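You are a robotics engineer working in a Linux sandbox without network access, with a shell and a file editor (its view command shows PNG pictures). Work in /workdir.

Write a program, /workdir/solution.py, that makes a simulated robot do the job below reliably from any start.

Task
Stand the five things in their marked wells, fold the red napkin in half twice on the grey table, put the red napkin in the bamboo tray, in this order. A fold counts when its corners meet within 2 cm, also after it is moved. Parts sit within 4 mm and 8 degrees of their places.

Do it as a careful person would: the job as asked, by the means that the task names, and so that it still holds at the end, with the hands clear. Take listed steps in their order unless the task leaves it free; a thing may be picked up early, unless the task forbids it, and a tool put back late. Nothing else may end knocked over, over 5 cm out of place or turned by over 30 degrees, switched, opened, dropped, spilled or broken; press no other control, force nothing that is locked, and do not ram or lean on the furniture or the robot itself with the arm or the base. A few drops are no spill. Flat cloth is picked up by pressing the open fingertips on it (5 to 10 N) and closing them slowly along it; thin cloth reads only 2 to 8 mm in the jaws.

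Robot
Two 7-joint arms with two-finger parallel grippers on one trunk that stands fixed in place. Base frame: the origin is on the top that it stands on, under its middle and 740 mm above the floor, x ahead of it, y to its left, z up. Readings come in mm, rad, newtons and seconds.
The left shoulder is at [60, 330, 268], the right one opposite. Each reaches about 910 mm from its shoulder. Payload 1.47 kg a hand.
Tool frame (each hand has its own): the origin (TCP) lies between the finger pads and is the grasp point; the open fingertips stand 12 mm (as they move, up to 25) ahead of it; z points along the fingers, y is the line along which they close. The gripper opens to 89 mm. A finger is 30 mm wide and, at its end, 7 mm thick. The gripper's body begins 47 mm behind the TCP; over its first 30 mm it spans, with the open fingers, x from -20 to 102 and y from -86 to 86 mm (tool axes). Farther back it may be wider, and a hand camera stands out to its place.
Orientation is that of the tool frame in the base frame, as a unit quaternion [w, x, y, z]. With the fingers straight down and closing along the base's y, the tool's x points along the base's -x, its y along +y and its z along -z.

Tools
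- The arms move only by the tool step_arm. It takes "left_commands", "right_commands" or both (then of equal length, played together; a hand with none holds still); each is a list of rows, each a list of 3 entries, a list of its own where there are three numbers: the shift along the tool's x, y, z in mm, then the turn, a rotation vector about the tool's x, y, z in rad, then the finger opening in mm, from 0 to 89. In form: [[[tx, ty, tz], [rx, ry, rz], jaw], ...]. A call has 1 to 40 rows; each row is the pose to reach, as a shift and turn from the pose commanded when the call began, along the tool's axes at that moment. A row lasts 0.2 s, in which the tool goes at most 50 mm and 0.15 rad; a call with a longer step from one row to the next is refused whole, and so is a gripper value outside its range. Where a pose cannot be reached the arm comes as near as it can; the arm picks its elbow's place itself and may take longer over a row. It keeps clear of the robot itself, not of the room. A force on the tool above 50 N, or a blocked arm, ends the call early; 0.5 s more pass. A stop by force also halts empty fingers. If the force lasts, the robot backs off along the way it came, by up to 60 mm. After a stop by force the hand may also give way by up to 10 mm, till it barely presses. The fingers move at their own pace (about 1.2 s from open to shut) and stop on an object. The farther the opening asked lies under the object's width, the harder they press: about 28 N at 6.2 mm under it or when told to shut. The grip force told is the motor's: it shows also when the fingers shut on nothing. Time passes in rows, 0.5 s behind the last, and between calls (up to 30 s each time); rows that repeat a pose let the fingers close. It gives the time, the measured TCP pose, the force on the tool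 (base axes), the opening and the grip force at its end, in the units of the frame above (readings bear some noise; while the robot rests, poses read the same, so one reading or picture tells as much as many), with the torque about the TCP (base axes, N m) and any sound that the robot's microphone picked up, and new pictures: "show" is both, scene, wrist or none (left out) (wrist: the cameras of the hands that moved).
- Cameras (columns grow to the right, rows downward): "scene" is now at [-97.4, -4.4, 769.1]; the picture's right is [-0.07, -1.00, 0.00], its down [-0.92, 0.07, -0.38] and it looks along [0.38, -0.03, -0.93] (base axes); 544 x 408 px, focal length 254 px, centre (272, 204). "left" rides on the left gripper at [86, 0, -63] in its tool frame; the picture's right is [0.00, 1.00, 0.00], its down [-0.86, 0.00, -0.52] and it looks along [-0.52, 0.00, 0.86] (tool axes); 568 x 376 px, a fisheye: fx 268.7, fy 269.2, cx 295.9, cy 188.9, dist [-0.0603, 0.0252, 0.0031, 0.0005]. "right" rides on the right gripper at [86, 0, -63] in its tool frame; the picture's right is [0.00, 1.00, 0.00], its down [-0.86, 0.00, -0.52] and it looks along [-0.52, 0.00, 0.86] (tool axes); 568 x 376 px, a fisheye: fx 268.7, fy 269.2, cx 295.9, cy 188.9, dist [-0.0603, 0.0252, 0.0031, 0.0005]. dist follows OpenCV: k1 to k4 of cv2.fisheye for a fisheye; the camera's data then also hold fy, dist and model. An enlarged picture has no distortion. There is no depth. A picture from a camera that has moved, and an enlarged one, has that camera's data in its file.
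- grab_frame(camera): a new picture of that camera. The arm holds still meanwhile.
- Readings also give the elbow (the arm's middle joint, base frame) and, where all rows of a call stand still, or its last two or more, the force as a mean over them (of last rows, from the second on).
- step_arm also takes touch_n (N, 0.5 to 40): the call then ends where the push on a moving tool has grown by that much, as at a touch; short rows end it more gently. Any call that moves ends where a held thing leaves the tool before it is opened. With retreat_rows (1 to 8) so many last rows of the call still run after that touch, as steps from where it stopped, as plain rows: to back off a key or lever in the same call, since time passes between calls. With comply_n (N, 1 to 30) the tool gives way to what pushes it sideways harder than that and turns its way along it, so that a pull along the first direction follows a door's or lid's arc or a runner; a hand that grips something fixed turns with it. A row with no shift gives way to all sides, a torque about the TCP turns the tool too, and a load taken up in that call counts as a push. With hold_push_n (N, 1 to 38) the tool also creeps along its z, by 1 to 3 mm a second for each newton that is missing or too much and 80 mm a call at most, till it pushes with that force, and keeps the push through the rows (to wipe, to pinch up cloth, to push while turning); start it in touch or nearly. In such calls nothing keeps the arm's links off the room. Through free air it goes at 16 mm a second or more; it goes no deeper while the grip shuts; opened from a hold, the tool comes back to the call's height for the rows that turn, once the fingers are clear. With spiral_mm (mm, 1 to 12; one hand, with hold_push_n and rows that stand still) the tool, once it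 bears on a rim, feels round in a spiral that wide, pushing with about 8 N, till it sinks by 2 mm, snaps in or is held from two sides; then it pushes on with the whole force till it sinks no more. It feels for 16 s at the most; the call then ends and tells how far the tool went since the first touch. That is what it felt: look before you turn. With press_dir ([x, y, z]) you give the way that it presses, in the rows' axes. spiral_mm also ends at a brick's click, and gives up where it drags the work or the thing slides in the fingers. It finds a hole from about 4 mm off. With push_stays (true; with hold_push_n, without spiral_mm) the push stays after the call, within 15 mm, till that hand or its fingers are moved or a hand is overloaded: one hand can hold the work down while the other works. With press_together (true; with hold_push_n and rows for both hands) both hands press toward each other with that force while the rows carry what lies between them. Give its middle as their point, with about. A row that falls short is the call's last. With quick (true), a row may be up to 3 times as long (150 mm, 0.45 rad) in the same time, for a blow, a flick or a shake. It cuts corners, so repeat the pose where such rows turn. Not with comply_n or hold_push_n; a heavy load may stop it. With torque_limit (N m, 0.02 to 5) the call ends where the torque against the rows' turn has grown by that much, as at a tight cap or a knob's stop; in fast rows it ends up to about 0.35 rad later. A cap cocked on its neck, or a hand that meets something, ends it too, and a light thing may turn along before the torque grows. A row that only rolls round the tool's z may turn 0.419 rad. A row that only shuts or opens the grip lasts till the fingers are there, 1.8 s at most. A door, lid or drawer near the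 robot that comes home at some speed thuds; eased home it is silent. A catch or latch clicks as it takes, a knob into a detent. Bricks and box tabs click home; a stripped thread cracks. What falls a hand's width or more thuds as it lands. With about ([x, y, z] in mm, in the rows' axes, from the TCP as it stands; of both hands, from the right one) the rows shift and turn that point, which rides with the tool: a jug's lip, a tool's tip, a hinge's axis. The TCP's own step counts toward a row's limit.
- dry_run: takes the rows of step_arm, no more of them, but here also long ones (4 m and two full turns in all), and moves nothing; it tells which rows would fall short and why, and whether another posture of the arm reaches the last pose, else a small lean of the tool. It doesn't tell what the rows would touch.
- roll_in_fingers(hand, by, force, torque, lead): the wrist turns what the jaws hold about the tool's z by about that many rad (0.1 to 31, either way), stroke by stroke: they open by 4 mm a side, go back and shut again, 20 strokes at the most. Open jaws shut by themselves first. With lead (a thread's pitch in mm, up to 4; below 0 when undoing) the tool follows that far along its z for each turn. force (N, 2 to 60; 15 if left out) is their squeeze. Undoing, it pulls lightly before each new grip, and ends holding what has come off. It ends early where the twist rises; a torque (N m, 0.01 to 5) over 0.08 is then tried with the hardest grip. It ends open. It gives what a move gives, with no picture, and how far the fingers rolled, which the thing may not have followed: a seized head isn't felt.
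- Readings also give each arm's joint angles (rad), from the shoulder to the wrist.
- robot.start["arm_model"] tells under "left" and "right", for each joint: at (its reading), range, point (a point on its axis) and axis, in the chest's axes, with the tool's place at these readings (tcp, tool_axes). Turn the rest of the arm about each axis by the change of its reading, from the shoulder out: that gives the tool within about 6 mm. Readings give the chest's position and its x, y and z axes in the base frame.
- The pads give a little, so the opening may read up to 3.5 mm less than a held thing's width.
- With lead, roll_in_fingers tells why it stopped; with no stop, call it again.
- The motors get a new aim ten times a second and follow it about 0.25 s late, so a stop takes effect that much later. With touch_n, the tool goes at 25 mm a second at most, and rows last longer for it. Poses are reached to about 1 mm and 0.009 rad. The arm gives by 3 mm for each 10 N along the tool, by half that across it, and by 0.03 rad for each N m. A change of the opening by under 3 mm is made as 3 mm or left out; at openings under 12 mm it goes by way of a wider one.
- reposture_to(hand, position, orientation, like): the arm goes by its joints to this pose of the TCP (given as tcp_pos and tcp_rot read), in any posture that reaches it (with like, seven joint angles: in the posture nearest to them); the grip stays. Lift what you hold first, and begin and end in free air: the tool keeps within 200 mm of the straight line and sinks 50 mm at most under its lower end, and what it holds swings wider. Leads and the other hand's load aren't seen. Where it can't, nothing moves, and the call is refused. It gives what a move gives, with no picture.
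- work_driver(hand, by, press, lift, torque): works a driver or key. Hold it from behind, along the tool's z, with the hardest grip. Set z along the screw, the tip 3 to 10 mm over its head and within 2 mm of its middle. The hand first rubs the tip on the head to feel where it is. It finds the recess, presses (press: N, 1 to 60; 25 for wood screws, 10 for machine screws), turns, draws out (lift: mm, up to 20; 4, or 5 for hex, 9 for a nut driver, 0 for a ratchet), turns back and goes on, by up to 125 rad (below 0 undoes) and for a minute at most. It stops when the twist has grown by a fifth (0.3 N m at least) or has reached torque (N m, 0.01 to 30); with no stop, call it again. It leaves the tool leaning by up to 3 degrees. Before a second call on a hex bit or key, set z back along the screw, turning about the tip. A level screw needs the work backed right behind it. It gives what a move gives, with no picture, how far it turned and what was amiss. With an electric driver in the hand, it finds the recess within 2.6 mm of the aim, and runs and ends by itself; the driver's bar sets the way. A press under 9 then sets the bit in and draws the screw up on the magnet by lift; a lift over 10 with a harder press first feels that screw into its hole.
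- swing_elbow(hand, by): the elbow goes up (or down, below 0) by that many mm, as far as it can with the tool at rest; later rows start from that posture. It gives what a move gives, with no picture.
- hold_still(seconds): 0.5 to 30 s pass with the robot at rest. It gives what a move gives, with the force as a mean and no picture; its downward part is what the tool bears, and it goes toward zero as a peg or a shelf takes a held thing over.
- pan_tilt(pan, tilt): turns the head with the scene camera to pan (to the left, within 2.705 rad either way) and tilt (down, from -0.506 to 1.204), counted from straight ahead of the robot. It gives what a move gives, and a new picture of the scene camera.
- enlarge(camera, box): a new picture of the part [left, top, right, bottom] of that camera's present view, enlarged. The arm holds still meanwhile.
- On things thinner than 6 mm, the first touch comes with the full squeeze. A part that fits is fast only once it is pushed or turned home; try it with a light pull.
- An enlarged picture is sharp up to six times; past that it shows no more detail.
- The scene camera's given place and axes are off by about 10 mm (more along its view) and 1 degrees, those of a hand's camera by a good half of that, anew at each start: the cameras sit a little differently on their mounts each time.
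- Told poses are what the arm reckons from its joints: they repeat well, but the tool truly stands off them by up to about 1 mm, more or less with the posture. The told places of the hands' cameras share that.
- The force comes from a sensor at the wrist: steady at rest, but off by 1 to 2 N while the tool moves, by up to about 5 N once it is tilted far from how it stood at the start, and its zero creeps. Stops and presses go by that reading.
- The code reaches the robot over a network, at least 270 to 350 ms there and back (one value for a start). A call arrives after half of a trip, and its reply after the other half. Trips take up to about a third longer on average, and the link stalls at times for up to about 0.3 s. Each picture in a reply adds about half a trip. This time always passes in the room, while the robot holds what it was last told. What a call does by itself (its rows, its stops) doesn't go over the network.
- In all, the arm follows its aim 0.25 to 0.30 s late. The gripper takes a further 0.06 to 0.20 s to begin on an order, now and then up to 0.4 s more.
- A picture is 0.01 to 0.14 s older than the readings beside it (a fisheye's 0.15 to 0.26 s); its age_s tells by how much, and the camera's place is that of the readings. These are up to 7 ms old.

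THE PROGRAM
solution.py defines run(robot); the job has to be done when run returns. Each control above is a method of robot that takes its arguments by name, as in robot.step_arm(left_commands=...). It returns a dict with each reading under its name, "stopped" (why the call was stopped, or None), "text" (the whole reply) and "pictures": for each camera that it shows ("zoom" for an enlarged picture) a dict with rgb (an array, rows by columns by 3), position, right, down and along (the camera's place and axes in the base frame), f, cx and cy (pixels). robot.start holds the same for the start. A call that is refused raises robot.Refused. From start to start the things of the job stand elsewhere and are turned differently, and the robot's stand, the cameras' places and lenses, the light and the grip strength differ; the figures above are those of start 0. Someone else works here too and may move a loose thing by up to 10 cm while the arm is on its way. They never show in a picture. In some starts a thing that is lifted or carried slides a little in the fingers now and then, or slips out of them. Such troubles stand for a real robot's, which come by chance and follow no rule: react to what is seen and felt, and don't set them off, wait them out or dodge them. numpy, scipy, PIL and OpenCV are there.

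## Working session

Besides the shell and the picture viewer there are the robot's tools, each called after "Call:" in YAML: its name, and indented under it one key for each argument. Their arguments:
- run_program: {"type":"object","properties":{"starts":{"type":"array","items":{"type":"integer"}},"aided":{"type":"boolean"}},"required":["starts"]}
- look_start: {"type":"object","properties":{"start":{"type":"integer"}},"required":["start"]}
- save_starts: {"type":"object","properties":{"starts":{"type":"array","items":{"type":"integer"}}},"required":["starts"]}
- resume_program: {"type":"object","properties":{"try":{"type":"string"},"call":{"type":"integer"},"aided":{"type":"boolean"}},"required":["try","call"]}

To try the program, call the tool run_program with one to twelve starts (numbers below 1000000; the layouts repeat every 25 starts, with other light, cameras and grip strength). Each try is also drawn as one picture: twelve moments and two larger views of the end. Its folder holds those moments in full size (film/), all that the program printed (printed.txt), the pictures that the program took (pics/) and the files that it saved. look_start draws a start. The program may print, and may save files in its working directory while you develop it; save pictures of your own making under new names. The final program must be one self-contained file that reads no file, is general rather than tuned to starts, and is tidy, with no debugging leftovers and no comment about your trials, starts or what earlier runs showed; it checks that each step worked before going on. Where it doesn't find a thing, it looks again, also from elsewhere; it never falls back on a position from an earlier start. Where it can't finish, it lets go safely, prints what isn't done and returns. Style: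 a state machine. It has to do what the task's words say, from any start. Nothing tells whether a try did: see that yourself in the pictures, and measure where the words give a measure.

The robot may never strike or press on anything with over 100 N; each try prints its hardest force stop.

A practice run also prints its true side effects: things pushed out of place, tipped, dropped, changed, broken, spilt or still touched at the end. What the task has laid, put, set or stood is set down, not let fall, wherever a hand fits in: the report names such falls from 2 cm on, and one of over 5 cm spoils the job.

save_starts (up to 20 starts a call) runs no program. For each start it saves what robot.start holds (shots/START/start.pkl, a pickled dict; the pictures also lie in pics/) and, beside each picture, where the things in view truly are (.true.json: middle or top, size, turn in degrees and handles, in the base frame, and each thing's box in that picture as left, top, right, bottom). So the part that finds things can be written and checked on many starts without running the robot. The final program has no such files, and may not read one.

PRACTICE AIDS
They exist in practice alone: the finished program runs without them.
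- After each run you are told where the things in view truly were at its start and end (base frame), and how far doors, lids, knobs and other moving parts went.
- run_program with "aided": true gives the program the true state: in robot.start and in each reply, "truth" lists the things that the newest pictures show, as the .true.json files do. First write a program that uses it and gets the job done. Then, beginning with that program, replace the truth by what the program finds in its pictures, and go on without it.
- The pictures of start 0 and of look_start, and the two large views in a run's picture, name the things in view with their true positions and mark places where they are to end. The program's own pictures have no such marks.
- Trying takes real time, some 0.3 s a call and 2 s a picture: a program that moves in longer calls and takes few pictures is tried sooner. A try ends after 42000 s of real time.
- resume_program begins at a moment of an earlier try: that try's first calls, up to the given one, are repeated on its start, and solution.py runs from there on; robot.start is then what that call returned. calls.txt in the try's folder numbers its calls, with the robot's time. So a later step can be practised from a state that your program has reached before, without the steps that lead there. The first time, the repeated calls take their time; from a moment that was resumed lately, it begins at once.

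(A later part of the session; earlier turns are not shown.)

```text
truly, at the end (base frame, mm): salt shaker middle [188.0, 168.0, 37.0], turned -43.0 degrees; pepper shaker middle [188.0, 214.0, 37.0], turned 64.0 degrees; oil cruet middle [188.0, 262.0, 43.0], turned 30.0 degrees; toothpick case middle [187.0, 307.0, 41.0], turned 161.0 degrees; water cup middle [188.0, 358.0, 41.0], turned 106.0 degrees; red napkin middle [334.0, 241.0, 8.0], its own corners [[422.0, 168.0, 13.0], [414.0, 176.0, 6.0], [416.0, 176.0, 7.0], [426.0, 167.0, 6.0]], 27% lying open; grey table top [154.0, -15.0, 0.0], turned -90.0 degrees; taste tray top [340.0, 269.0, 5.0], turned 90.0 degrees; red mailer left inner wall middle [344.0, 624.0, 2.0], turned to 0.0 degrees (shut 90.0, open 0.0); red mailer left wall top middle [344.0, 657.0, 2.0], turned to 0.0 degrees (shut 90.0, open 0.0); red mailer left outer wall middle [344.0, 691.0, 2.0], turned to -0.0 degrees (shut 90.0, open 0.0); red mailer left front ear middle [426.0, 702.0, 2.0], turned to -0.0 degrees (shut 90.0, open 0.0); sea salt tin middle [301.0, 525.0, 9.0], turned 176.0 degrees; red mailer left back ear middle [263.0, 702.0, 2.0], turned to 0.0 degrees (shut 90.0, open 0.0); red mailer middle [344.0, 810.0, 2.0], turned 90.0 degrees; red mailer front wall middle [427.0, 810.0, 2.0], turned to 0.0 degrees (shut 90.0, open 0.0)
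truly, parts that move: red mailer left inner wall turns from 90 (shut) to 0 (open) degrees: 0 at the start, 0 to 0 on the way, 0 at the end; red mailer left front ear turns from 90 (shut) to 0 (open) degrees: -0 at the start, -0 to -0 on the way, -0 at the end; red mailer left lid wing turns from 90 (shut) to 0 (open) degrees: 0 at the start, 0 to 0 on the way, 0 at the end; red mailer back wall turns from 90 (shut) to 0 (open) degrees: -0 at the start, -0 to -0 on the way, -0 at the end; red mailer lid turns from 90 (shut) to 0 (open) degrees: -0 at the start, -0 to -0 on the way, -0 at the end; red mailer right outer wall turns from 90 (shut) to 0 (open) degrees: -0 at the start, -0 to -0 on the way, -0 at the end; red mailer left wall top turns from 90 (shut) to 0 (open) degrees: 0 at the start, 0 to 0 on the way, 0 at the end; red mailer left outer wall turns from 90 (shut) to 0 (open) degrees: -0 at the start, -0 to -0 on the way, -0 at the end

start 75: the program ran to its end; ended at 794 s after 404 calls; force stops 0; side effects: none; picture: runs/065_start75/film.png
truly, at the start (base frame, mm): salt shaker middle [89.0, -233.0, 32.0], turned -155.0 degrees; pepper shaker middle [356.0, -372.0, 32.0], turned -31.0 degrees; oil cruet middle [430.0, -299.0, 38.0], turned -31.0 degrees; toothpick case middle [225.0, -190.0, 36.0], turned 85.0 degrees; water cup middle [337.0, -213.0, 36.0], turned -119.0 degrees; red napkin middle [321.0, -45.0, 18.0], its own corners [[302.0, -93.0, 1.0], [224.0, -34.0, 17.0], [289.0, 75.0, 1.0], [430.0, -140.0, 3.0]], 32% lying open; grey table top [154.0, -15.0, 0.0], turned -90.0 degrees; taste tray top [340.0, 270.0, 5.0], turned 90.0 degrees; hand grip middle [286.0, -560.0, 6.0], turned 90.0 degrees; bamboo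 tray middle [300.0, 270.0, 10.0], turned 90.0 degrees; cap nut middle [196.0, -555.0, 9.0], turned -90.0 degrees; seed catcher middle [285.0, -655.0, 10.0], turned 90.0 degrees
truly, at the end (base frame, mm): salt shaker middle [188.0, 171.0, 37.0], turned 83.0 degrees; pepper shaker middle [188.0, 216.0, 37.0], turned 9.0 degrees; oil cruet middle [439.0, -300.0, 40.0], turned 90.0 degrees; toothpick case middle [459.0, -299.0, 12.0], turned -91.0 degrees; water cup middle [188.0, 360.0, 41.0], turned -110.0 degrees; red napkin middle [321.0, -45.0, 18.0], its own corners [[302.0, -92.0, 1.0], [224.0, -34.0, 17.0], [289.0, 75.0, 1.0], [430.0, -140.0, 3.0]], 32% lying open; grey table top [154.0, -15.0, 0.0], turned -90.0 degrees; taste tray top [340.0, 270.0, 5.0], turned 90.0 degrees; red mailer left inner wall middle [344.0, 624.0, 2.0], turned to 0.0 degrees (shut 90.0, open 0.0); red mailer left wall top middle [344.0, 657.0, 2.0], turned to 0.0 degrees (shut 90.0, open 0.0); red mailer left outer wall middle [344.0, 691.0, 2.0], turned to -0.0 degrees (shut 90.0, open 0.0); red mailer left front ear middle [426.0, 702.0, 2.0], turned to -0.0 degrees (shut 90.0, open 0.0); sea salt tin middle [301.0, 525.0, 9.0], turned 176.0 degrees; red mailer left back ear middle [263.0, 702.0, 2.0], turned to 0.0 degrees (shut 90.0, open 0.0); red mailer middle [344.0, 810.0, 2.0], turned 90.0 degrees; red mailer front wall middle [427.0, 810.0, 2.0], turned to 0.0 degrees (shut 90.0, open 0.0)
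truly, parts that move: red mailer left inner wall turns from 90 (shut) to 0 (open) degrees: 0 at the start, 0 to 0 on the way, 0 at the end; red mailer left outer wall turns from 90 (shut) to 0 (open) degrees: -0 at the start, -0 to -0 on the way, -0 at the end; red mailer left front ear turns from 90 (shut) to 0 (open) degrees: -0 at the start, -0 to -0 on the way, -0 at the end; red mailer front wall turns from 90 (shut) to 0 (open) degrees: 0 at the start, 0 to 0 on the way, 0 at the end; red mailer left lid wing turns from 90 (shut) to 0 (open) degrees: 0 at the start, 0 to 0 on the way, 0 at the end; red mailer lid turns from 90 (shut) to 0 (open) degrees: -0 at the start, -0 to -0 on the way, -0 at the end; red mailer left wall top turns from 90 (shut) to 0 (open) degrees: 0 at the start, 0 to 0 on the way, 0 at the end; red mailer left back ear turns from 90 (shut) to 0 (open) degrees: 0 at the start, 0 to 0 on the way, 0 at the end

start 76: the program ran to its end; ended at 793 s after 353 calls; force stops 0; side effects: none; picture: runs/065_start76/film.png
truly, at the start (base frame, mm): salt shaker middle [380.0, -248.0, 32.0], turned -126.0 degrees; pepper shaker middle [379.0, -371.0, 32.0], turned 136.0 degrees; oil cruet middle [308.0, -409.0, 38.0], turned -138.0 degrees; toothpick case middle [303.0, -322.0, 36.0], turned -84.0 degrees; water cup middle [202.0, -228.0, 36.0], turned -104.0 degrees; red napkin middle [281.0, -71.0, 18.0], its own corners [[257.0, -121.0, 1.0], [161.0, -75.0, 22.0], [219.0, 52.0, 1.0], [417.0, -102.0, 1.0]], 37% lying open; grey table top [153.0, -15.0, 0.0], turned -90.0 degrees; taste tray top [341.0, 270.0, 5.0], turned 90.0 degrees; hand grip middle [285.0, -560.0, 6.0], turned 90.0 degrees; seed catcher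 middle [285.0, -655.0, 10.0], turned 90.0 degrees; cap nut middle [195.0, -555.0, 9.0], turned -90.0 degrees; juice cup middle [285.0, -745.0, 20.0], turned 90.0 degrees; crossbar middle [205.0, -685.0, 9.0], turned 90.0 degrees; bamboo tray middle [301.0, 270.0, 10.0], turned 90.0 degrees
truly, at the end (base frame, mm): salt shaker middle [190.0, 168.0, 37.0], turned -110.0 degrees; pepper shaker middle [190.0, 214.0, 37.0], turned 175.0 degrees; oil cruet middle [189.0, 264.0, 43.0], turned -89.0 degrees; toothpick case middle [188.0, 308.0, 41.0], turned -135.0 degrees; water cup middle [188.0, 358.0, 41.0], turned -108.0 degrees; red napkin middle [338.0, 247.0, 8.0], its own corners [[414.0, 171.0, 16.0], [417.0, 171.0, 6.0], [424.0, 171.0, 7.0], [416.0, 174.0, 14.0]], 27% lying open; grey table top [153.0, -15.0, 0.0], turned -90.0 degrees; taste tray top [341.0, 269.0, 5.0], turned 90.0 degrees; red mailer left inner wall middle [345.0, 624.0, 2.0], turned to 0.0 degrees (shut 90.0, open 0.0); red mailer left wall top middle [345.0, 657.0, 2.0], turned to 0.0 degrees (shut 90.0, open 0.0); red mailer left outer wall middle [345.0, 691.0, 2.0], turned to -0.0 degrees (shut 90.0, open 0.0); red mailer left front ear middle [426.0, 702.0, 2.0], turned to -0.0 degrees (shut 90.0, open 0.0); sea salt tin middle [301.0, 525.0, 9.0], turned 176.0 degrees; red mailer left back ear middle [263.0, 702.0, 2.0], turned to 0.0 degrees (shut 90.0, open 0.0); red mailer middle [345.0, 810.0, 2.0], turned 90.0 degrees; red mailer front wall middle [427.0, 810.0, 2.0], turned to 0.0 degrees (shut 90.0, open 0.0)
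truly, parts that move: red mailer left lid wing turns from 90 (shut) to 0 (open) degrees: 0 at the start, 0 to 0 on the way, 0 at the end; red mailer back wall turns from 90 (shut) to 0 (open) degrees: -0 at the start, -0 to -0 on the way, -0 at the end; red mailer lid turns from 90 (shut) to 0 (open) degrees: -0 at the start, -0 to -0 on the way, -0 at the end; red mailer right front ear turns from 90 (shut) to 0 (open) degrees: -0 at the start, -0 to -0 on the way, -0 at the end; red mailer right outer wall turns from 90 (shut) to 0 (open) degrees: -0 at the start, -0 to -0 on the way, -0 at the end; red mailer left wall top turns from 90 (shut) to 0 (open) degrees: 0 at the start, 0 to 0 on the way, 0 at the end; red mailer left inner wall turns from 90 (shut) to 0 (open) degrees: 0 at the start, 0 to 0 on the way, 0 at the end; red mailer left outer wall turns from 90 (shut) to 0 (open) degrees: -0 at the start, -0 to -0 on the way, -0 at the end

start 77: the program ran to its end; ended at 1631 s after 697 calls; force stops 0; side effects: taste napkin is still touched; picture: runs/065_start77/film.png
truly, at the start (base frame, mm): salt shaker middle [345.0, -422.0, 32.0], turned -141.0 degrees; pepper shaker middle [369.0, -235.0, 32.0], turned -122.0 degrees; oil cruet middle [199.0, -296.0, 38.0], turned 159.0 degrees; toothpick case middle [265.0, -324.0, 36.0], turned 90.0 degrees; water cup middle [337.0, -334.0, 36.0], turned 65.0 degrees; red napkin middle [306.0, -74.0, 18.0], its own corners [[309.0, -138.0, 1.0], [192.0, -49.0, 37.0], [224.0, 13.0, 1.0], [421.0, -91.0, 1.0]], 32% lying open; grey table top [153.0, -15.0, 0.0], turned -90.0 degrees; taste tray top [340.0, 270.0, 5.0], turned 90.0 degrees; spacer tube middle [85.0, -705.0, 53.0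], turned 90.0 degrees; crossbar middle [205.0, -685.0, 9.0], turned 90.0 degrees; press spindle middle [85.0, -650.0, 49.0], turned 90.0 degrees; juice cup middle [285.0, -745.0, 20.0], turned 90.0 degrees; spacer tube middle [85.0, -755.0, 53.0], turned 90.0 degrees; seed catcher middle [285.0, -655.0, 10.0], turned 90.0 degrees; star nut middle [148.0, -675.0, 9.0], turned -90.0 degrees; star nut middle [148.0, -750.0, 9.0], turned -90.0 degrees
truly, at the end (base frame, mm): salt shaker middle [188.0, 170.0, 37.0], turned -94.0 degrees; pepper shaker middle [188.0, 216.0, 37.0], turned -109.0 degrees; oil cruet middle [187.0, 264.0, 43.0], turned 168.0 degrees; toothpick case middle [188.0, 309.0, 41.0], turned 144.0 degrees; water cup middle [187.0, 360.0, 41.0], turned 96.0 degrees; red napkin middle [321.0, -15.0, 14.0], its own corners [[348.0, -80.0, 1.0], [498.0, 77.0, 0.0], [314.0, -167.0, 7.0], [253.0, -120.0, 9.0]], 34% lying open; grey table top [153.0, -15.0, 0.0], turned -90.0 degrees; taste tray top [340.0, 270.0, 5.0], turned 90.0 degrees; bamboo tray middle [300.0, 270.0, 10.0], turned 90.0 degrees; sea salt tin middle [300.0, 525.0, 9.0], turned 176.0 degrees
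truly, parts that move: red mailer left inner wall turns from 90 (shut) to 0 (open) degrees: 0 at the start, 0 to 0 on the way, 0 at the end; red mailer left front ear turns from 90 (shut) to 0 (open) degrees: -0 at the start, -0 to -0 on the way, -0 at the end; red mailer left lid wing turns from 90 (shut) to 0 (open) degrees: 0 at the start, 0 to 0 on the way, 0 at the end; red mailer back wall turns from 90 (shut) to 0 (open) degrees: -0 at the start, -0 to -0 on the way, -0 at the end; red mailer lid turns from 90 (shut) to 0 (open) degrees: -0 at the start, -0 to -0 on the way, -0 at the end; red mailer left wall top turns from 90 (shut) to 0 (open) degrees: 0 at the start, 0 to 0 on the way, 0 at the end; red mailer left outer wall turns from 90 (shut) to 0 (open) degrees: -0 at the start, -0 to -0 on the way, -0 at the end; red mailer left back ear turns from 90 (shut) to 0 (open) degrees: 0 at the start, 0 to 0 on the way, 0 at the end

start 78: the program ran to its end; ended at 1731 s after 812 calls; force stops 0; side effects: taste napkin on the floor; picture: runs/065_start78/film.png
truly, at the start (base frame, mm): salt shaker middle [305.0, -242.0, 32.0], turned -105.0 degrees; pepper shaker middle [420.0, -136.0, 32.0], turned -98.0 degrees; oil cruet middle [434.0, -238.0, 38.0], turned -70.0 degrees; toothpick case middle [164.0, -179.0, 36.0], turned 111.0 degrees; water cup middle [248.0, -344.0, 36.0], turned -140.0 degrees; red napkin middle [308.0, -49.0, 18.0], its own corners [[294.0, -97.0, 1.0], [199.0, -58.0, 10.0], [226.0, 35.0, 1.0], [438.0, -57.0, 1.0]], 32% lying open; grey table top [154.0, 35.0, 0.0], turned -90.0 degrees; taste tray top [341.0, 320.0, 5.0], turned 90.0 degrees; bamboo tray middle [301.0, 320.0, 10.0], turned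 90.0 degrees
truly, at the end (base frame, mm): salt shaker middle [190.0, 215.0, 37.0], turned -93.0 degrees; pepper shaker middle [190.0, 262.0, 37.0], turned -69.0 degrees; oil cruet middle [188.0, 310.0, 43.0], turned -52.0 degrees; toothpick case middle [188.0, 355.0, 41.0], turned 87.0 degrees; water cup middle [187.0, 406.0, 41.0], turned -107.0 degrees; red napkin middle [463.0, -34.0, -729.0], its own corners [[395.0, -96.0, -739.0], [431.0, -109.0, -738.0], [432.0, -93.0, -739.0], [408.0, -94.0, -739.0]], 23% lying open; grey table top [154.0, 35.0, 0.0], turned -90.0 degrees; taste tray top [341.0, 318.0, 5.0], turned 91.0 degrees; red mailer left inner wall middle [345.0, 674.0, 2.0], turned to 0.0 degrees (shut 90.0, open 0.0); sea salt tin middle [301.0, 575.0, 9.0], turned 176.0 degrees; red mailer left wall top middle [345.0, 707.0, 2.0], turned to 0.0 degrees (shut 90.0, open 0.0); red mailer left outer wall middle [345.0, 741.0, 2.0], turned to -0.0 degrees (shut 90.0, open 0.0); red mailer left front ear middle [426.0, 752.0, 2.0], turned to -0.0 degrees (shut 90.0, open 0.0); red mailer middle [345.0, 860.0, 2.0], turned 90.0 degrees; red mailer front wall middle [427.0, 860.0, 2.0], turned to 0.0 degrees (shut 90.0, open 0.0); red mailer lid middle [180.0, 860.0, 2.0], turned to -0.0 degrees (shut 90.0, open 0.0)
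truly, parts that move: red mailer left inner wall turns from 90 (shut) to 0 (open) degrees: 0 at the start, 0 to 0 on the way, 0 at the end; red mailer left wall top turns from 90 (shut) to 0 (open) degrees: 0 at the start, 0 to 0 on the way, 0 at the end; red mailer left outer wall turns from 90 (shut) to 0 (open) degrees: -0 at the start, -0 to -0 on the way, -0 at the end; red mailer left front ear turns from 90 (shut) to 0 (open) degrees: -0 at the start, -0 to -0 on the way, -0 at the end; red mailer left back ear turns from 90 (shut) to 0 (open) degrees: 0 at the start, 0 to 0 on the way, 0 at the end; red mailer front wall turns from 90 (shut) to 0 (open) degrees: 0 at the start, 0 to 0 on the way, 0 at the end; red mailer left lid wing turns from 90 (shut) to 0 (open) degrees: 0 at the start, 0 to 0 on the way, 0 at the end; red mailer lid turns from 90 (shut) to 0 (open) degrees: -0 at the start, -0 to -0 on the way, -0 at the end

start 79: the program ran to its end; ended at 1037 s after 494 calls; force stops 0; side effects: none; picture: runs/065_start79/film.png
truly, at the start (base frame, mm): salt shaker middle [196.0, -393.0, 32.0], turned -167.0 degrees; pepper shaker middle [302.0, -407.0, 32.0], turned 54.0 degrees; oil cruet middle [305.0, -344.0, 38.0], turned 80.0 degrees; toothpick case middle [472.0, -392.0, 36.0], turned -77.0 degrees; water cup middle [267.0, -251.0, 36.0], turned -92.0 degrees; red napkin middle [316.0, -94.0, 19.0], its own corners [[304.0, -132.0, 1.0], [221.0, -126.0, 17.0], [270.0, 28.0, 1.0], [414.0, -113.0, 1.0]], 33% lying open; grey table top [153.0, -15.0, 0.0], turned -90.0 degrees; taste tray top [341.0, 270.0, 5.0], turned 90.0 degrees; hand grip middle [285.0, -560.0, 6.0], turned 90.0 degrees; seed catcher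 middle [285.0, -655.0, 10.0], turned 90.0 degrees; cap nut middle [195.0, -555.0, 9.0], turned -90.0 degrees; crossbar middle [205.0, -685.0, 9.0], turned 90.0 degrees; juice cup middle [285.0, -745.0, 20.0], turned 90.0 degrees; bamboo tray middle [301.0, 270.0, 10.0], turned 90.0 degrees; star nut middle [148.0, -675.0, 9.0], turned -90.0 degrees; washer middle [85.0, -551.0, 17.0], turned 90.0 degrees
truly, at the end (base frame, mm): salt shaker middle [190.0, 167.0, 37.0], turned -113.0 degrees; pepper shaker middle [191.0, 215.0, 37.0], turned 107.0 degrees; oil cruet middle [190.0, 262.0, 43.0], turned 115.0 degrees; toothpick case middle [189.0, 307.0, 41.0], turned -27.0 degrees; water cup middle [189.0, 359.0, 41.0], turned -83.0 degrees; red napkin middle [339.0, 247.0, 8.0], its own corners [[422.0, 169.0, 6.0], [421.0, 171.0, 7.0], [425.0, 171.0, 9.0], [413.0, 168.0, 9.0]], 26% lying open; grey table top [153.0, -15.0, 0.0], turned -90.0 degrees; taste tray top [342.0, 269.0, 5.0], turned 90.0 degrees; red mailer left inner wall middle [345.0, 624.0, 2.0], turned to 0.0 degrees (shut 90.0, open 0.0); red mailer left wall top middle [345.0, 657.0, 2.0], turned to 0.0 degrees (shut 90.0, open 0.0); red mailer left outer wall middle [345.0, 691.0, 2.0], turned to -0.0 degrees (shut 90.0, open 0.0); red mailer left front ear middle [426.0, 702.0, 2.0], turned to -0.0 degrees (shut 90.0, open 0.0); sea salt tin middle [301.0, 525.0, 9.0], turned 176.0 degrees; red mailer left back ear middle [263.0, 702.0, 2.0], turned to 0.0 degrees (shut 90.0, open 0.0); red mailer middle [345.0, 810.0, 2.0], turned 90.0 degrees; red mailer front wall middle [427.0, 810.0, 2.0], turned to 0.0 degrees (shut 90.0, open 0.0)
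truly, parts that move: red mailer left inner wall turns from 90 (shut) to 0 (open) degrees: 0 at the start, 0 to 0 on the way, 0 at the end; red mailer left lid wing turns from 90 (shut) to 0 (open) degrees: 0 at the start, 0 to 0 on the way, 0 at the end; red mailer back wall turns from 90 (shut) to 0 (open) degrees: -0 at the start, -0 to -0 on the way, -0 at the end; red mailer lid turns from 90 (shut) to 0 (open) degrees: -0 at the start, -0 to -0 on the way, -0 at the end; red mailer right outer wall turns from 90 (shut) to 0 (open) degrees: -0 at the start, -0 to -0 on the way, -0 at the end; red mailer left wall top turns from 90 (shut) to 0 (open) degrees: 0 at the start, 0 to 0 on the way, 0 at the end; red mailer left outer wall turns from 90 (shut) to 0 (open) degrees: -0 at the start, -0 to -0 on the way, -0 at the end; red mailer left front ear turns from 90 (shut) to 0 (open) degrees: -0 at the start, -0 to -0 on the way, -0 at the end

start 80: the program ran to its end; ended at 1240 s after 560 calls; force stops 0; side effects: none; picture: runs/065_start80/film.png
truly, at the start (base frame, mm): salt shaker middle [387.0, -272.0, 32.0], turned 15.0 degrees; pepper shaker middle [179.0, -304.0, 32.0], turned 64.0 degrees; oil cruet middle [314.0, -231.0, 38.0], turned -174.0 degrees; toothpick case middle [444.0, -383.0, 36.0], turned 26.0 degrees; water cup middle [285.0, -350.0, 36.0], turned -155.0 degrees; red napkin middle [239.0, -18.0, 18.0], its own corners [[216.0, -39.0, 1.0], [161.0, 62.0, 30.0], [245.0, 92.0, 1.0], [302.0, -74.0, 1.0]], 28% lying open; grey table top [154.0, 35.0, 0.0], turned -90.0 degrees; taste tray top [341.0, 320.0, 5.0], turned 90.0 degrees; hand grip middle [285.0, -510.0, 6.0], turned 90.0 degrees; seed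 catcher middle [285.0, -605.0, 10.0], turned 90.0 degrees; bamboo tray middle [301.0, 320.0, 10.0], turned 90.0 degrees; cap nut middle [195.0, -505.0, 9.0], turned -90.0 degrees; juice cup middle [285.0, -695.0, 20.0], turned 90.0 degrees; crossbar middle [205.0, -635.0, 9.0], turned 90.0 degrees
truly, at the end (base frame, mm): salt shaker middle [188.0, 219.0, 37.0], turned -8.0 degrees; pepper shaker middle [187.0, 266.0, 37.0], turned 68.0 degrees; oil cruet middle [187.0, 314.0, 43.0], turned -132.0 degrees; toothpick case middle [188.0, 359.0, 41.0], turned 64.0 degrees; water cup middle [187.0, 410.0, 41.0], turned -119.0 degrees; red napkin middle [334.0, 298.0, 8.0], its own corners [[408.0, 218.0, 6.0], [424.0, 221.0, 6.0], [409.0, 220.0, 10.0], [410.0, 219.0, 6.0]], 26% lying open; grey table top [154.0, 35.0, 0.0], turned -90.0 degrees; taste tray top [340.0, 320.0, 5.0], turned 90.0 degrees; red mailer left inner wall middle [345.0, 674.0, 2.0], turned to 0.0 degrees (shut 90.0, open 0.0); sea salt tin middle [301.0, 575.0, 9.0], turned 176.0 degrees; red mailer left wall top middle [345.0, 707.0, 2.0], turned to 0.0 degrees (shut 90.0, open 0.0); red mailer left outer wall middle [345.0, 741.0, 2.0], turned to -0.0 degrees (shut 90.0, open 0.0); red mailer left front ear middle [426.0, 752.0, 2.0], turned to -0.0 degrees (shut 90.0, open 0.0); red mailer left back ear middle [263.0, 752.0, 2.0], turned to 0.0 degrees (shut 90.0, open 0.0); red mailer left lid wing middle [180.0, 761.0, 2.0], turned to 0.0 degrees (shut 90.0, open 0.0); red mailer middle [345.0, 860.0, 2.0], turned 90.0 degrees
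truly, parts that move: red mailer left inner wall turns from 90 (shut) to 0 (open) degrees: 0 at the start, 0 to 0 on the way, 0 at the end; red mailer left outer wall turns from 90 (shut) to 0 (open) degrees: -0 at the start, -0 to -0 on the way, -0 at the end; red mailer left front ear turns from 90 (shut) to 0 (open) degrees: -0 at the start, -0 to -0 on the way, -0 at the end; red mailer front wall turns from 90 (shut) to 0 (open) degrees: 0 at the start, 0 to 0 on the way, 0 at the end; red mailer lid turns from 90 (shut) to 0 (open) degrees: -0 at the start, -0 to -0 on the way, -0 at the end; red mailer tuck flap turns from 90 (shut) to 0 (open) degrees: -0 at the start, -0 to -0 on the way, -0 at the end; red mailer left wall top turns from 90 (shut) to 0 (open) degrees: 0 at the start, 0 to 0 on the way, 0 at the end; red mailer left back ear turns from 90 (shut) to 0 (open) degrees: 0 at the start, 0 to 0 on the way, 0 at the end

start 81: the program ran to its end; ended at 884 s after 395 calls; force stops 0; side effects: none; picture: runs/065_start81/film.png
truly, at the start (base frame, mm): salt shaker middle [256.0, -214.0, 32.0], turned -48.0 degrees; pepper shaker middle [241.0, -385.0, 32.0], turned 180.0 degrees; oil cruet middle [483.0, -285.0, 38.0], turned -176.0 degrees; toothpick case middle [355.0, -371.0, 36.0], turned 91.0 degrees; water cup middle [357.0, -280.0, 36.0], turned -101.0 degrees; red napkin middle [279.0, -53.0, 17.0], its own corners [[253.0, -73.0, 1.0], [168.0, -18.0, 22.0], [262.0, 68.0, 1.0], [386.0, -140.0, 1.0]], 35% lying open; grey table top [153.0, -15.0, 0.0], turned -90.0 degrees; taste tray top [340.0, 270.0, 5.0], turned 90.0 degrees; hand grip middle [286.0, -560.0, 6.0], turned 90.0 degrees; seed catcher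 middle [285.0, -655.0, 10.0], turned 90.0 degrees; cap nut middle [195.0, -555.0, 9.0], turned -90.0 degrees; juice cup middle [285.0, -745.0, 20.0], turned 90.0 degrees; crossbar middle [205.0, -685.0, 9.0], turned 90.0 degrees; star nut middle [148.0, -675.0, 9.0], turned -90.0 degrees; press spindle middle [85.0, -650.0, 49.0], turned 90.0 degrees
truly, at the end (base frame, mm): salt shaker middle [188.0, 170.0, 37.0], turned -50.0 degrees; pepper shaker middle [189.0, 217.0, 37.0], turned -133.0 degrees; oil cruet middle [189.0, 265.0, 43.0], turned -151.0 degrees; toothpick case middle [189.0, 309.0, 41.0], turned 129.0 degrees; water cup middle [189.0, 359.0, 41.0], turned -84.0 degrees; red napkin middle [342.0, 252.0, 9.0], its own corners [[425.0, 170.0, 11.0], [407.0, 166.0, 14.0], [422.0, 184.0, 6.0], [421.0, 179.0, 7.0]], 26% lying open; grey table top [153.0, -15.0, 0.0], turned -90.0 degrees; taste tray top [341.0, 270.0, 5.0], turned 90.0 degrees; red mailer left inner wall middle [344.0, 624.0, 2.0], turned to 0.0 degrees (shut 90.0, open 0.0); red mailer left wall top middle [344.0, 657.0, 2.0], turned to 0.0 degrees (shut 90.0, open 0.0); red mailer left outer wall middle [344.0, 691.0, 2.0], turned to -0.0 degrees (shut 90.0, open 0.0); red mailer left front ear middle [426.0, 702.0, 2.0], turned to -0.0 degrees (shut 90.0, open 0.0); sea salt tin middle [300.0, 525.0, 9.0], turned 176.0 degrees; red mailer left back ear middle [263.0, 702.0, 2.0], turned to 0.0 degrees (shut 90.0, open 0.0); red mailer middle [344.0, 810.0, 2.0], turned 90.0 degrees; red mailer front wall middle [427.0, 810.0, 2.0], turned to 0.0 degrees (shut 90.0, open 0.0)
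truly, parts that move: red mailer left wall top turns from 90 (shut) to 0 (open) degrees: 0 at the start, 0 to 0 on the way, 0 at the end; red mailer left inner wall turns from 90 (shut) to 0 (open) degrees: 0 at the start, 0 to 0 on the way, 0 at the end; red mailer left outer wall turns from 90 (shut) to 0 (open) degrees: -0 at the start, -0 to -0 on the way, -0 at the end; red mailer left front ear turns from 90 (shut) to 0 (open) degrees: -0 at the start, -0 to -0 on the way, -0 at the end; red mailer front wall turns from 90 (shut) to 0 (open) degrees: 0 at the start, 0 to 0 on the way, 0 at the end; red mailer left lid wing turns from 90 (shut) to 0 (open) degrees: 0 at the start, 0 to 0 on the way, 0 at the end; red mailer left back ear turns from 90 (shut) to 0 (open) degrees: 0 at the start, 0 to 0 on the way, 0 at the end; red mailer back wall turns from 90 (shut) to 0 (open) degrees: -0 at the start, -0 to -0 on the way, -0 at the end

start 82: the program ran to its end; ended at 1537 s after 655 calls; force stops 0; side effects: taste napkin is still touched; picture: runs/065_start82/film.png
truly, at the start (base frame, mm): salt shaker middle [355.0, -298.0, 32.0], turned 17.0 degrees; pepper shaker middle [384.0, -381.0, 32.0], turned 168.0 degrees; oil cruet middle [393.0, -236.0, 38.0], turned 55.0 degrees; toothpick case middle [455.0, -360.0, 36.0], turned 88.0 degrees; water cup middle [139.0, -132.0, 36.0], turned 132.0 degrees; red napkin middle [291.0, -56.0, 18.0], its own corners [[255.0, -85.0, 1.0], [198.0, 1.0, 20.0], [290.0, 53.0, 1.0], [357.0, -120.0, 1.0]], 31% lying open; grey table top [154.0, -15.0, 0.0], turned -90.0 degrees; taste tray top [340.0, 270.0, 5.0], turned 90.0 degrees; hand grip middle [286.0, -560.0, 6.0], turned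 90.0 degrees; bamboo tray middle [300.0, 270.0, 10.0], turned 90.0 degrees; cap nut middle [196.0, -555.0, 9.0], turned -90.0 degrees; seed catcher middle [285.0, -655.0, 10.0], turned 90.0 degrees; crossbar middle [206.0, -685.0, 9.0], turned 90.0 degrees; juice cup middle [286.0, -745.0, 20.0], turned 90.0 degrees
truly, at the end (base frame, mm): salt shaker middle [188.0, 169.0, 37.0], turned 42.0 degrees; pepper shaker middle [188.0, 216.0, 37.0], turned -152.0 degrees; oil cruet middle [188.0, 264.0, 43.0], turned -9.0 degrees; toothpick case middle [188.0, 309.0, 41.0], turned 114.0 degrees; water cup middle [189.0, 360.0, 41.0], turned 94.0 degrees; red napkin middle [288.0, -52.0, 4.0], its own corners [[182.0, 40.0, 5.0], [399.0, 130.0, 1.0], [467.0, -197.0, 1.0], [166.0, -178.0, 0.0]], 75% lying open; grey table top [154.0, -15.0, 0.0], turned -90.0 degrees; taste tray top [340.0, 270.0, 5.0], turned 90.0 degrees; bamboo tray middle [300.0, 270.0, 10.0], turned 90.0 degrees; washer middle [86.0, -551.0, 17.0], turned 90.0 degrees; hand grip middle [286.0, -560.0, 6.0], turned 90.0 degrees
truly, parts that move: red mailer left inner wall turns from 90 (shut) to 0 (open) degrees: 0 at the start, 0 to 0 on the way, 0 at the end; red mailer left outer wall turns from 90 (shut) to 0 (open) degrees: -0 at the start, -0 to -0 on the way, -0 at the end; red mailer left front ear turns from 90 (shut) to 0 (open) degrees: -0 at the start, -0 to -0 on the way, -0 at the end; red mailer front wall turns from 90 (shut) to 0 (open) degrees: 0 at the start, 0 to 0 on the way, 0 at the end; red mailer left lid wing turns from 90 (shut) to 0 (open) degrees: 0 at the start, 0 to 0 on the way, 0 at the end; red mailer back wall turns from 90 (shut) to 0 (open) degrees: -0 at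 the start, -0 to -0 on the way, -0 at the end; red mailer left wall top turns from 90 (shut) to 0 (open) degrees: 0 at the start, 0 to 0 on the way, 0 at the end; red mailer left back ear turns from 90 (shut) to 0 (open) degrees: 0 at the start, 0 to 0 on the way, 0 at the end
```

```bash
cd /workdir; for s in 71 75 77 78 82; do echo "=== $s"; grep -v "^   top\|^   feel" runs/065_start$s/log.txt | grep -n "Trouble\|Not done\|done\.\|Traceback\|Error" ; done
```

```text
=== 71
105:Trouble: the napkin's corner is not where it was seen
117:Trouble: the napkin's corner is not where it was seen
125:Trouble: the napkin's corner is not where it was seen
133:Trouble: the napkin's corner is not where it was seen
141:Trouble: the napkin's corner is not where it was seen
149:Trouble: the napkin's corner is not where it was seen
157:Trouble: the napkin's corner is not where it was seen
159:Not done: the napkin is not folded twice; the napkin is not in the tray.
=== 75
6:Trouble: stopped in row 4 (right hand): the held thing left the tool; the commanded pose is now the measured one
14:Trouble: a hand fell short of its goal
16:Trouble: a hand fell short of its goal
38:Trouble: the oil cruet does not show
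43:Trouble: the toothpick case does not show
48:Trouble: the oil cruet does not show
53:Trouble: the toothpick case does not show
58:Trouble: the toothpick case does not show
60:Not done: the toothpick case is not in its well; the oil cruet is not in its well; the napkin is not folded twice; the napkin is not in the tray.
=== 77
160:Trouble: the napkin's layers are not in the fingers
189:Traceback (most recent call last):
214:    if time.time()-s.t0>CAP: raise RuntimeError('WALL CAP')
216:RuntimeError: WALL CAP
=== 78
7:Trouble: the toothpick case does not go into its well
29:Trouble: stopped in row 6 (right hand): the held thing left the tool; the commanded pose is now the measured one
35:Trouble: stopped in row 23 (right hand): the held thing left the tool; the commanded pose is now the measured one
148:Trouble: the napkin does not show
153:Trouble: the napkin does not show
158:Trouble: the napkin does not show
163:Trouble: the napkin does not show
165:Not done: the napkin is not in the tray.
=== 82
35:Trouble: a hand does not hold the napkin
174:Traceback (most recent call last):
200:    if time.time()-s.t0>CAP: raise RuntimeError('WALL CAP')
202:RuntimeError: WALL CAP
```

```bash
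cd /workdir && for s in 71 78; do echo "=== $s"; grep -v "^   top\|^   feel\|STATE pick\|STATE carry\|STATE place\|STATE check_seat\|STATE survey_things" runs/065_start$s/log.txt | cut -c1-220 | head -120; done
```

```text
=== 71
STATE locate_tray 0.0 call 0
STATE measure_wells 11.0 call 4
STATE feel_table_edge 278.9 call 152
STATE survey_napkin 293.0 call 157
   TRUE [[213, -80, 1], [125, -11, 14], [199, 67, 1], [368, -92, 5]] 0.31 top 57.0 max 256.0
   square [[119, 5], [144, -114], [384, -106], [292, 107]] sides [201. 122. 240. 232.] stray 28.4 area 0.33 front 501.0
STATE spread 308.9 call 167
   pinch y {'left': ([140.0, -40.0], 3.2, 'corner', 1, 33), 'right': ([331.0, -89.0], -4.5, 'corner', 3, 37)}
   pinched [3.2, 2.4]
STATE survey_napkin 354.7 call 182
   TRUE [[234, -82, 1], [71, -198, 6], [315, 31, 1], [478, -255, 3]] 0.62 top 39.0 max 411.0
   square [[89, -182], [135, -254], [504, -259], [310, 43]] sides [315.  85. 369. 359.] stray 32.5 area 0.61 front 501.0
STATE spread 371.2 call 192
   pinch y {'left': ([318.0, -7.0], -2.6, 'corner', 2, 38), 'right': ([455.0, -210.0], 6.6, 'corner', 3, 51)}
   pinched [2.4, 2.4]
STATE survey_napkin 414.3 call 206
   TRUE [[494, -216, 1], [169, -232, 4], [161, 96, 1], [434, 57, 1]] 0.88 top 32.0 max 456.0
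   square [[155, 98], [163, -238], [484, -230], [433, 92]] sides [279. 336. 321. 326.] stray 16.0 area 0.89 front 501.0
STATE spread 431.4 call 216
   pinch edge {'left': ([170.0, 60.0], 3.0, 'corner', 2, 37), 'right': ([175.0, -201.0], 0.1, 'corner', 1, 32)}
   pinched [2.0, 2.4]
STATE survey_napkin 476.1 call 232
   TRUE [[501, -234, 1], [167, -232, 1], [164, 99, 1], [479, 82, 23]] 0.98 top 23.0 max 474.0
   square [[163, 95], [166, -239], [504, -236], [495, 98]] sides [332. 334. 338. 334.] stray 16.8 area 1.01 front 501.0
STATE spread 495.4 call 243
   pinch edge {'left': ([202.0, -226.0], 4.6, 'corner', 1, 35), 'right': ([467.0, -222.0], -4.7, 'corner', 0, 36)}
   pinched [2.4, 2.4]
STATE survey_napkin 539.6 call 258
   TRUE [[164, -232, 1], [166, 100, 1], [495, 107, 1], [483, -212, 23]] 0.99 top 23.0 max 474.0
   square [[161, 96], [163, -238], [501, -228], [494, 105]] sides [333. 335. 339. 333.] stray 15.8 area 1.01 front 501.0
STATE spread 557.4 call 269
   pinch edge {'left': ([458.0, 91.0], -1.6, 'corner', 2, 40), 'right': ([196.0, 84.0], -1.6, 'corner', 1, 34)}
   pinched [2.4, 2.4]
STATE survey_napkin 604.0 call 284
   TRUE [[493, -239, 1], [160, -229, 1], [158, 97, 1], [478, 80, 23]] 0.98 top 23.0 max 474.0
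   square [[163, -240], [495, -241], [491, 94], [158, 95]] sides [336. 332. 334. 333.] stray 14.0 area 1.01 front 501.0
STATE spread 624.0 call 295
   pinch edge {'left': ([195.0, -226.0], 4.5, 'corner', 1, 35), 'right': ([457.0, -227.0], -4.7, 'corner', 0, 38)}
   pinched [2.4, 2.4]
STATE survey_napkin 666.5 call 310
   TRUE [[161, -231, 1], [169, 101, 1], [498, 102, 1], [485, -220, 22]] 0.98 top 22.0 max 474.0
   square [[165, 96], [160, -238], [498, -234], [498, 100]] sides [334. 334. 338. 334.] stray 10.4 area 1.02 front 501.0
STATE fold_once 685.9 call 321
   pinch half {'left': ([331.0, 81.0], -1.6, 'corner', 1, 164), 'right': ([324.0, -220.0], -1.6, 'corner', 3, 161)}
   pinched [2.0, 2.0]
STATE survey_napkin 762.6 call 342
   TRUE [[484, 35, 1], [149, 34, 1], [143, 37, 2], [469, 28, 22]] 0.52 top 22.0 max 341.0
   square [[139, -130], [483, -129], [483, 37], [141, 37]] sides [166. 344. 166. 342.] stray 11.3 area 0.52 front 501.0
STATE survey_napkin 775.1 call 347
   TRUE [[484, 35, 1], [149, 34, 1], [143, 37, 2], [469, 28, 22]] 0.52 top 22.0 max 341.0
   square [[140, 37], [138, -130], [483, -130], [483, 37]] sides [343. 167. 345. 167.] stray 11.1 area 0.52 front 501.0
STATE spread 787.3 call 356
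   pinch edge {'left': ([445.0, 23.0], 4.5, 'corner', 3, 24), 'right': ([173.0, 22.0], -1.5, 'corner', 1, 27)}
   pinched [2.4, 2.4]
STATE survey_napkin 833.4 call 371
   TRUE [[488, 99, 1], [490, -233, 1], [158, -228, 1], [161, 90, 14]] 0.98 top 14.0 max 465.0
   square [[158, 93], [158, -239], [492, -235], [489, 99]] sides [331. 332. 334. 333.] stray 6.8 area 1.0 front 501.0
STATE fold_once 854.3 call 382
   pinch half {'left': ([319.0, 80.0], 4.7, 'corner', 3, 158), 'right': ([323.0, -221.0], 4.7, 'corner', 2, 165)}
   pinched [2.0, 2.0]
STATE survey_napkin 901.4 call 396
   TRUE [[146, 37, 1], [480, 38, 2], [478, 34, 1], [167, 19, 1]] 0.52 top 16.0 max 334.0
   square [[142, 37], [142, -130], [484, -126], [478, 39]] sides [336. 168. 342. 165.] stray 3.8 area 0.51 front 501.0
STATE slide_out 915.1 call 401
STATE survey_napkin 939.6 call 410
   TRUE [[196, 35, 1], [524, 38, -16], [516, 34, -22], [217, 17, 1]] 0.49 top 14.0 max 328.0
   square [[194, 35], [195, -132], [511, -127], [517, 39]] sides [323. 167. 316. 167.] stray 4.3 area 0.48 front 501.0
STATE fold_again 955.1 call 415
   edges [527.25  39.18] [517.   37.8]
   edges [194.27  35.12] [195.  35.]
   SNAP before [[196, 34, 1], [519, 32, 30], [513, 32, 26], [217, 17, 1]] max 324.0 [84.4, 84.0]
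   scooped [2.0, 13.2]
   SNAP scooped [[200, 38, 1], [520, 24, 36], [515, 25, 27], [220, 20, 1]] max 322.0 [2.0, 13.2]
   SNAP down [[200, 38, 1], [520, 24, 36], [515, 25, 27], [220, 20, 1]] max 322.0 [2.0, 13.2]
   SNAP laid [[203, 39, 1], [521, 30, -28], [517, 28, -27], [222, 21, 1]] max 319.0 [27.6, 28.4]
STATE survey_napkin 989.5 call 433
   TRUE [[203, 39, 1], [521, 30, -28], [517, 28, -27], [222, 21, 1]] 0.49 top 15.0 max 319.0
   square [[196, -127], [507, -132], [507, 34], [201, 41]] sides [168. 310. 166. 307.] stray 6.1 area 0.47 front 501.0
STATE fold_again 1005.6 call 438
Trouble: the napkin's corner is not where it was seen
STATE recover 1005.6 call 438
STATE locate_tray 1008.7 call 440
STATE feel_table_edge 1012.0 call 443
STATE survey_napkin 1012.0 call 443
   TRUE [[203, 39, 1], [521, 30, -28], [517, 28, -27], [222, 21, 1]] 0.49 top 15.0 max 319.0
   square [[196, -127], [506, -133], [508, 34], [201, 40]] sides [168. 310. 167. 307.] stray 5.7 area 0.47 front 501.0
STATE slide_out 1016.0 call 446
STATE survey_napkin 1038.8 call 455
   TRUE [[203, 38, 1], [521, 35, -27], [517, 32, -26], [223, 20, 1]] 0.49 top 13.0 max 319.0
   square [[201, 39], [198, -130], [507, -129], [506, 37]] sides [306. 168. 309. 166.] stray 5.9 area 0.47 front 501.0
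STATE fold_again 1054.2 call 460
Trouble: the napkin's corner is not where it was seen
STATE recover 1054.2 call 460
STATE locate_tray 1057.4 call 462
STATE feel_table_edge 1061.4 call 465
STATE survey_napkin 1061.4 call 465
   TRUE [[203, 38, 1], [521, 35, -27], [517, 32, -26], [223, 20, 1]] 0.49 top 13.0 max 319.0
   square [[199, -130], [507, -129], [507, 37], [201, 39]] sides [168. 308. 166. 306.] stray 5.7 area 0.47 front 501.0
STATE fold_again 1066.0 call 468
Trouble: the napkin's corner is not where it was seen
STATE recover 1066.0 call 468
STATE locate_tray 1069.8 call 470
STATE feel_table_edge 1073.3 call 473
STATE survey_napkin 1073.3 call 473
   TRUE [[203, 38, 1], [521, 35, -27], [517, 32, -26], [223, 20, 1]] 0.49 top 13.0 max 319.0
   square [[198, -130], [507, -129], [507, 37], [201, 39]] sides [169. 309. 166. 306.] stray 6.1 area 0.47 front 501.0
STATE fold_again 1077.2 call 476
Trouble: the napkin's corner is not where it was seen
STATE recover 1077.2 call 476
STATE locate_tray 1080.3 call 478
STATE feel_table_edge 1083.5 call 481
STATE survey_napkin 1083.5 call 481
   TRUE [[203, 38, 1], [521, 35, -27], [517, 32, -26], [223, 20, 1]] 0.49 top 13.0 max 319.0
   square [[198, -130], [507, -129], [507, 37], [201, 38]] sides [168. 309. 166. 306.] stray 6.8 area 0.47 front 501.0
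STATE fold_again 1087.3 call 484
Trouble: the napkin's corner is not where it was seen
STATE recover 1087.3 call 484
STATE locate_tray 1090.4 call 486
STATE feel_table_edge 1093.7 call 489
STATE survey_napkin 1093.7 call 489
=== 78
STATE locate_tray 0.0 call 0
STATE measure_wells 6.2 call 4
Trouble: the toothpick case does not go into its well
STATE recover 135.2 call 84
STATE locate_tray 148.4 call 91
STATE measure_wells 152.2 call 94
Trouble: stopped in row 6 (right hand): the held thing left the tool; the commanded pose is now the measured one
STATE recover 369.7 call 209
STATE locate_tray 372.3 call 211
STATE measure_wells 376.5 call 214
STATE stand_up 424.2 call 241
Trouble: stopped in row 23 (right hand): the held thing left the tool; the commanded pose is now the measured one
STATE recover 461.6 call 258
STATE locate_tray 464.1 call 260
STATE measure_wells 474.2 call 264
STATE stand_up 524.2 call 291
STATE feel_table_edge 682.8 call 374
STATE survey_napkin 696.4 call 379
   TRUE [[294, -97, 1], [199, -58, 10], [226, 35, 1], [438, -57, 1]] 0.32 top 54.0 max 239.0
   square [[186, -31], [238, -148], [463, -64], [364, 105]] sides [224. 128. 240. 196.] stray 30.2 area 0.33 front 500.29999999999995
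STATE spread 711.6 call 389
   pinch y {'right': ([252.0, 9.0], 3.7, 'corner', 2, 37)}
   pinched [1.9]
STATE survey_napkin 867.3 call 433
   TRUE [[365, -223, 2], [235, -152, 1], [292, 80, 7], [288, -124, 1]] 0.33 top 49.0 max 312.0
   square [[304, 108], [241, -158], [417, -234], [364, 108]] sides [ 60. 273. 192. 347.] stray 32.2 area 0.32 front 500.29999999999995
STATE spread 881.9 call 443
   pinch y {'left': ([362.0, 31.0], 0.2, 'corner', 2, 85), 'right': ([392.0, -170.0], 6.7, 'corner', 0, 60)}
   pinched [1.9, 2.5]
STATE survey_napkin 927.4 call 457
   TRUE [[464, 23, 1], [323, -74, 2], [171, -43, 2], [292, -157, 3]] 0.46 top 32.0 max 300.0
   square [[107, 5], [294, -169], [503, 85], [164, 66]] sides [ 83. 255. 330. 340.] stray 28.2 area 0.47 front 500.29999999999995
STATE spread 946.4 call 467
   pinch y {'left': ([139.0, 18.0], 2.4, 'corner', 2, 69), 'right': ([273.0, -129.0], 0.8, 'corner', 3, 34)}
   pinched [1.6, 2.5]
STATE survey_napkin 994.3 call 482
   TRUE [[462, 46, 5], [142, 36, 1], [146, -194, 2], [443, -261, 1]] 0.88 top 20.0 max 423.0
   square [[137, -245], [465, -287], [460, 54], [139, 28]] sides [273. 330. 341. 322.] stray 20.8 area 0.9 front 500.29999999999995
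STATE spread 1010.8 call 492
   pinch edge {'left': ([424.0, 35.0], 4.6, 'corner', 0, 40), 'right': ([172.0, 17.0], -1.5, 'corner', 1, 36)}
   pinched [2.5, 2.5]
STATE survey_napkin 1058.3 call 507
   TRUE [[150, 55, 5], [155, -216, 1], [490, -221, 4], [469, 108, 1]] 0.91 top 22.0 max 451.0
   square [[160, 66], [158, -230], [496, -227], [470, 119]] sides [315. 297. 338. 347.] stray 13.1 area 0.95 front 500.29999999999995
STATE spread 1078.4 call 518
   pinch edge {'left': ([192.0, -215.0], 1.4, 'corner', 1, 37), 'right': ([458.0, -212.0], -4.6, 'corner', 2, 33)}
   pinched [2.5, 2.5]
STATE survey_napkin 1122.7 call 533
   TRUE [[500, 98, 4], [172, 105, 1], [164, -226, 1], [492, -228, 1]] 0.98 top 9.0 max 467.0
   square [[169, 96], [167, -235], [502, -231], [501, 100]] sides [332. 331. 334. 331.] stray 9.0 area 1.0 front 500.29999999999995
STATE fold_once 1143.0 call 544
   pinch half {'left': ([334.0, 81.0], -1.6, 'corner', 1, 163), 'right': ([332.0, -216.0], -1.6, 'corner', 3, 160)}
   pinched [1.9, 1.9]
STATE survey_napkin 1188.3 call 557
   TRUE [[148, 37, 4], [151, 36, 1], [481, 33, 1], [477, 35, 1]] 0.51 top 17.0 max 333.0
   square [[145, 33], [146, -132], [484, -125], [480, 41]] sides [335. 165. 338. 167.] stray 8.3 area 0.51 front 500.29999999999995
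STATE slide_out 1201.3 call 562
STATE survey_napkin 1225.8 call 571
   TRUE [[196, 40, 4], [199, 40, 1], [517, 34, -21], [516, 34, -16]] 0.5 top 16.0 max 322.0
   square [[194, 37], [192, -127], [516, -125], [520, 43]] sides [326. 163. 324. 168.] stray 8.9 area 0.49 front 500.29999999999995
STATE fold_again 1241.6 call 576
   edges [526.73  42.89] [521.91  41.  ]
   edges [193.79  36.64] [195.    35.95]
   SNAP before [[196, 40, 4], [199, 40, 1], [515, 31, 25], [514, 32, 25]] max 320.0 [83.7, 83.7]
   scooped [2.5, 1.9]
   SNAP scooped [[197, 41, 4], [200, 40, 1], [516, 30, 28], [516, 32, 29]] max 320.0 [2.5, 1.9]
   edges [203.    35.95] [195.  42.]
   SNAP down [[193, 39, 3], [197, 40, 1], [219, 29, 36], [218, 32, 36]] max 43.0 [2.5, 1.9]
   SNAP laid [[193, 40, 3], [196, 39, 1], [195, 34, 14], [195, 35, 12]] max 14.0 [27.6, 27.6]
STATE survey_napkin 1283.5 call 598
   TRUE [[193, 40, 3], [196, 39, 1], [195, 34, 14], [195, 35, 12]] 0.27 top 14.0 max 14.0
   square [[188, 34], [191, -134], [360, -128], [358, 40]] sides [170. 168. 169. 168.] stray 4.6 area 0.26 front 500.29999999999995
STATE turn_round 1300.5 call 603
STATE survey_napkin 1321.6 call 611
   TRUE [[349, -137, 2], [346, -137, 1], [346, -133, 13], [347, -132, 12]] 0.27 top 13.0 max 13.0
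   square [[182, -135], [350, -138], [361, 28], [191, 35]] sides [169. 168. 167. 170.] stray 5.7 area 0.26 front 500.29999999999995
STATE slide_out 1330.3 call 615
STATE survey_napkin 1362.1 call 625
   TRUE [[524, -127, -20], [519, -127, -20], [527, -124, -8], [529, -122, -10]] 0.25 top 9.0 max 15.0
   square [[368, 40], [367, -129], [526, -125], [516, 43]] sides [148. 169. 159. 168.] stray 9.0 area 0.23 front 500.29999999999995
STATE stow 1377.4 call 630
   SNAP before [[516, -123, 32], [510, -125, 26], [508, -121, 38], [510, -118, 39]] max 15.0 [84.3, 83.7]
   scooped [8.7, 3.7]
   SNAP scooped [[522, -109, 36], [516, -122, 25], [517, -120, 30], [518, -116, 32]] max 18.0 [8.7, 3.7]
   SNAP down [[522, -109, 36], [516, -122, 25], [517, -120, 30], [518, -116, 32]] max 18.0 [8.7, 3.7]
   SNAP laid [[529, -123, -26], [519, -125, -26], [527, -123, -15], [529, -118, -17]] max 15.0 [27.9, 27.9]
STATE survey_napkin 1415.1 call 651
   TRUE [[529, -123, -26], [519, -125, -26], [527, -123, -15], [529, -118, -17]] 0.24 top 10.0 max 15.0
   square [[374, 40], [372, -129], [523, -125], [510, 43]] sides [136. 169. 151. 168.] stray 5.0 area 0.22 front 500.29999999999995
STATE slide_out 1431.7 call 656
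STATE survey_napkin 1454.7 call 665
   TRUE [[528, -122, -26], [517, -125, -28], [527, -122, -14], [528, -117, -16]] 0.25 top 10.0 max 18.0
   square [[370, 38], [371, -131], [524, -124], [509, 44]] sides [139. 169. 153. 168.] stray 4.6 area 0.22 front 500.29999999999995
STATE stow 1470.2 call 670
   SNAP before [[510, -123, 19], [516, -119, -29], [506, -119, 34], [508, -115, 33]] max 64.0 [83.7, 83.7]
   scooped [13.6, 4.0]
   SNAP scooped [[516, -111, 24], [513, -120, -31], [515, -119, 23], [515, -115, 24]] max 56.0 [13.6, 4.0]
   SNAP down [[516, -111, 24], [513, -120, -31], [515, -119, 23], [515, -115, 24]] max 56.0 [13.6, 4.0]
   SNAP laid [[527, -118, -23], [512, -122, -32], [527, -120, -16], [528, -117, -17]] max 22.0 [28.5, 28.5]
STATE survey_napkin 1508.2 call 691
   TRUE [[527, -118, -23], [512, -122, -32], [527, -120, -16], [528, -117, -17]] 0.24 top 10.0 max 22.0
   square [[366, 36], [373, -134], [525, -121], [505, 45]] sides [139. 170. 153. 167.] stray 4.6 area 0.22 front 500.29999999999995
STATE slide_out 1523.9 call 696
STATE survey_napkin 1547.4 call 705
   TRUE [[524, -119, -27], [508, -122, -33], [526, -120, -20], [527, -117, -22]] 0.24 top 10.0 max 23.0
   square [[373, 42], [374, -127], [520, -121], [510, 47]] sides [137. 169. 147. 169.] stray 4.8 area 0.22 front 500.29999999999995
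STATE stow 1562.8 call 710
   SNAP before [[517, -108, 29], [517, -122, -30], [507, -116, 32], [507, -114, 30]] max 63.0 [83.7, 84.0]
   scooped [13.3, 4.0]
   SNAP scooped [[519, -107, 29], [525, -116, -40], [514, -117, 24], [515, -115, 25]] max 70.0 [13.3, 4.0]
   SNAP down [[519, -107, 29], [526, -116, -39], [514, -117, 24], [515, -115, 25]] max 69.0 [13.3, 4.0]
   SNAP laid [[395, -96, -739], [431, -109, -738], [432, -93, -739], [408, -94, -739]] max 38.0 [27.9, 27.6]
STATE survey_napkin 1600.6 call 731
Trouble: the napkin does not show
STATE recover 1635.9 call 748
STATE locate_tray 1639.1 call 750
STATE feel_table_edge 1643.0 call 753
STATE survey_napkin 1643.0 call 753
Trouble: the napkin does not show
STATE recover 1665.9 call 768
```

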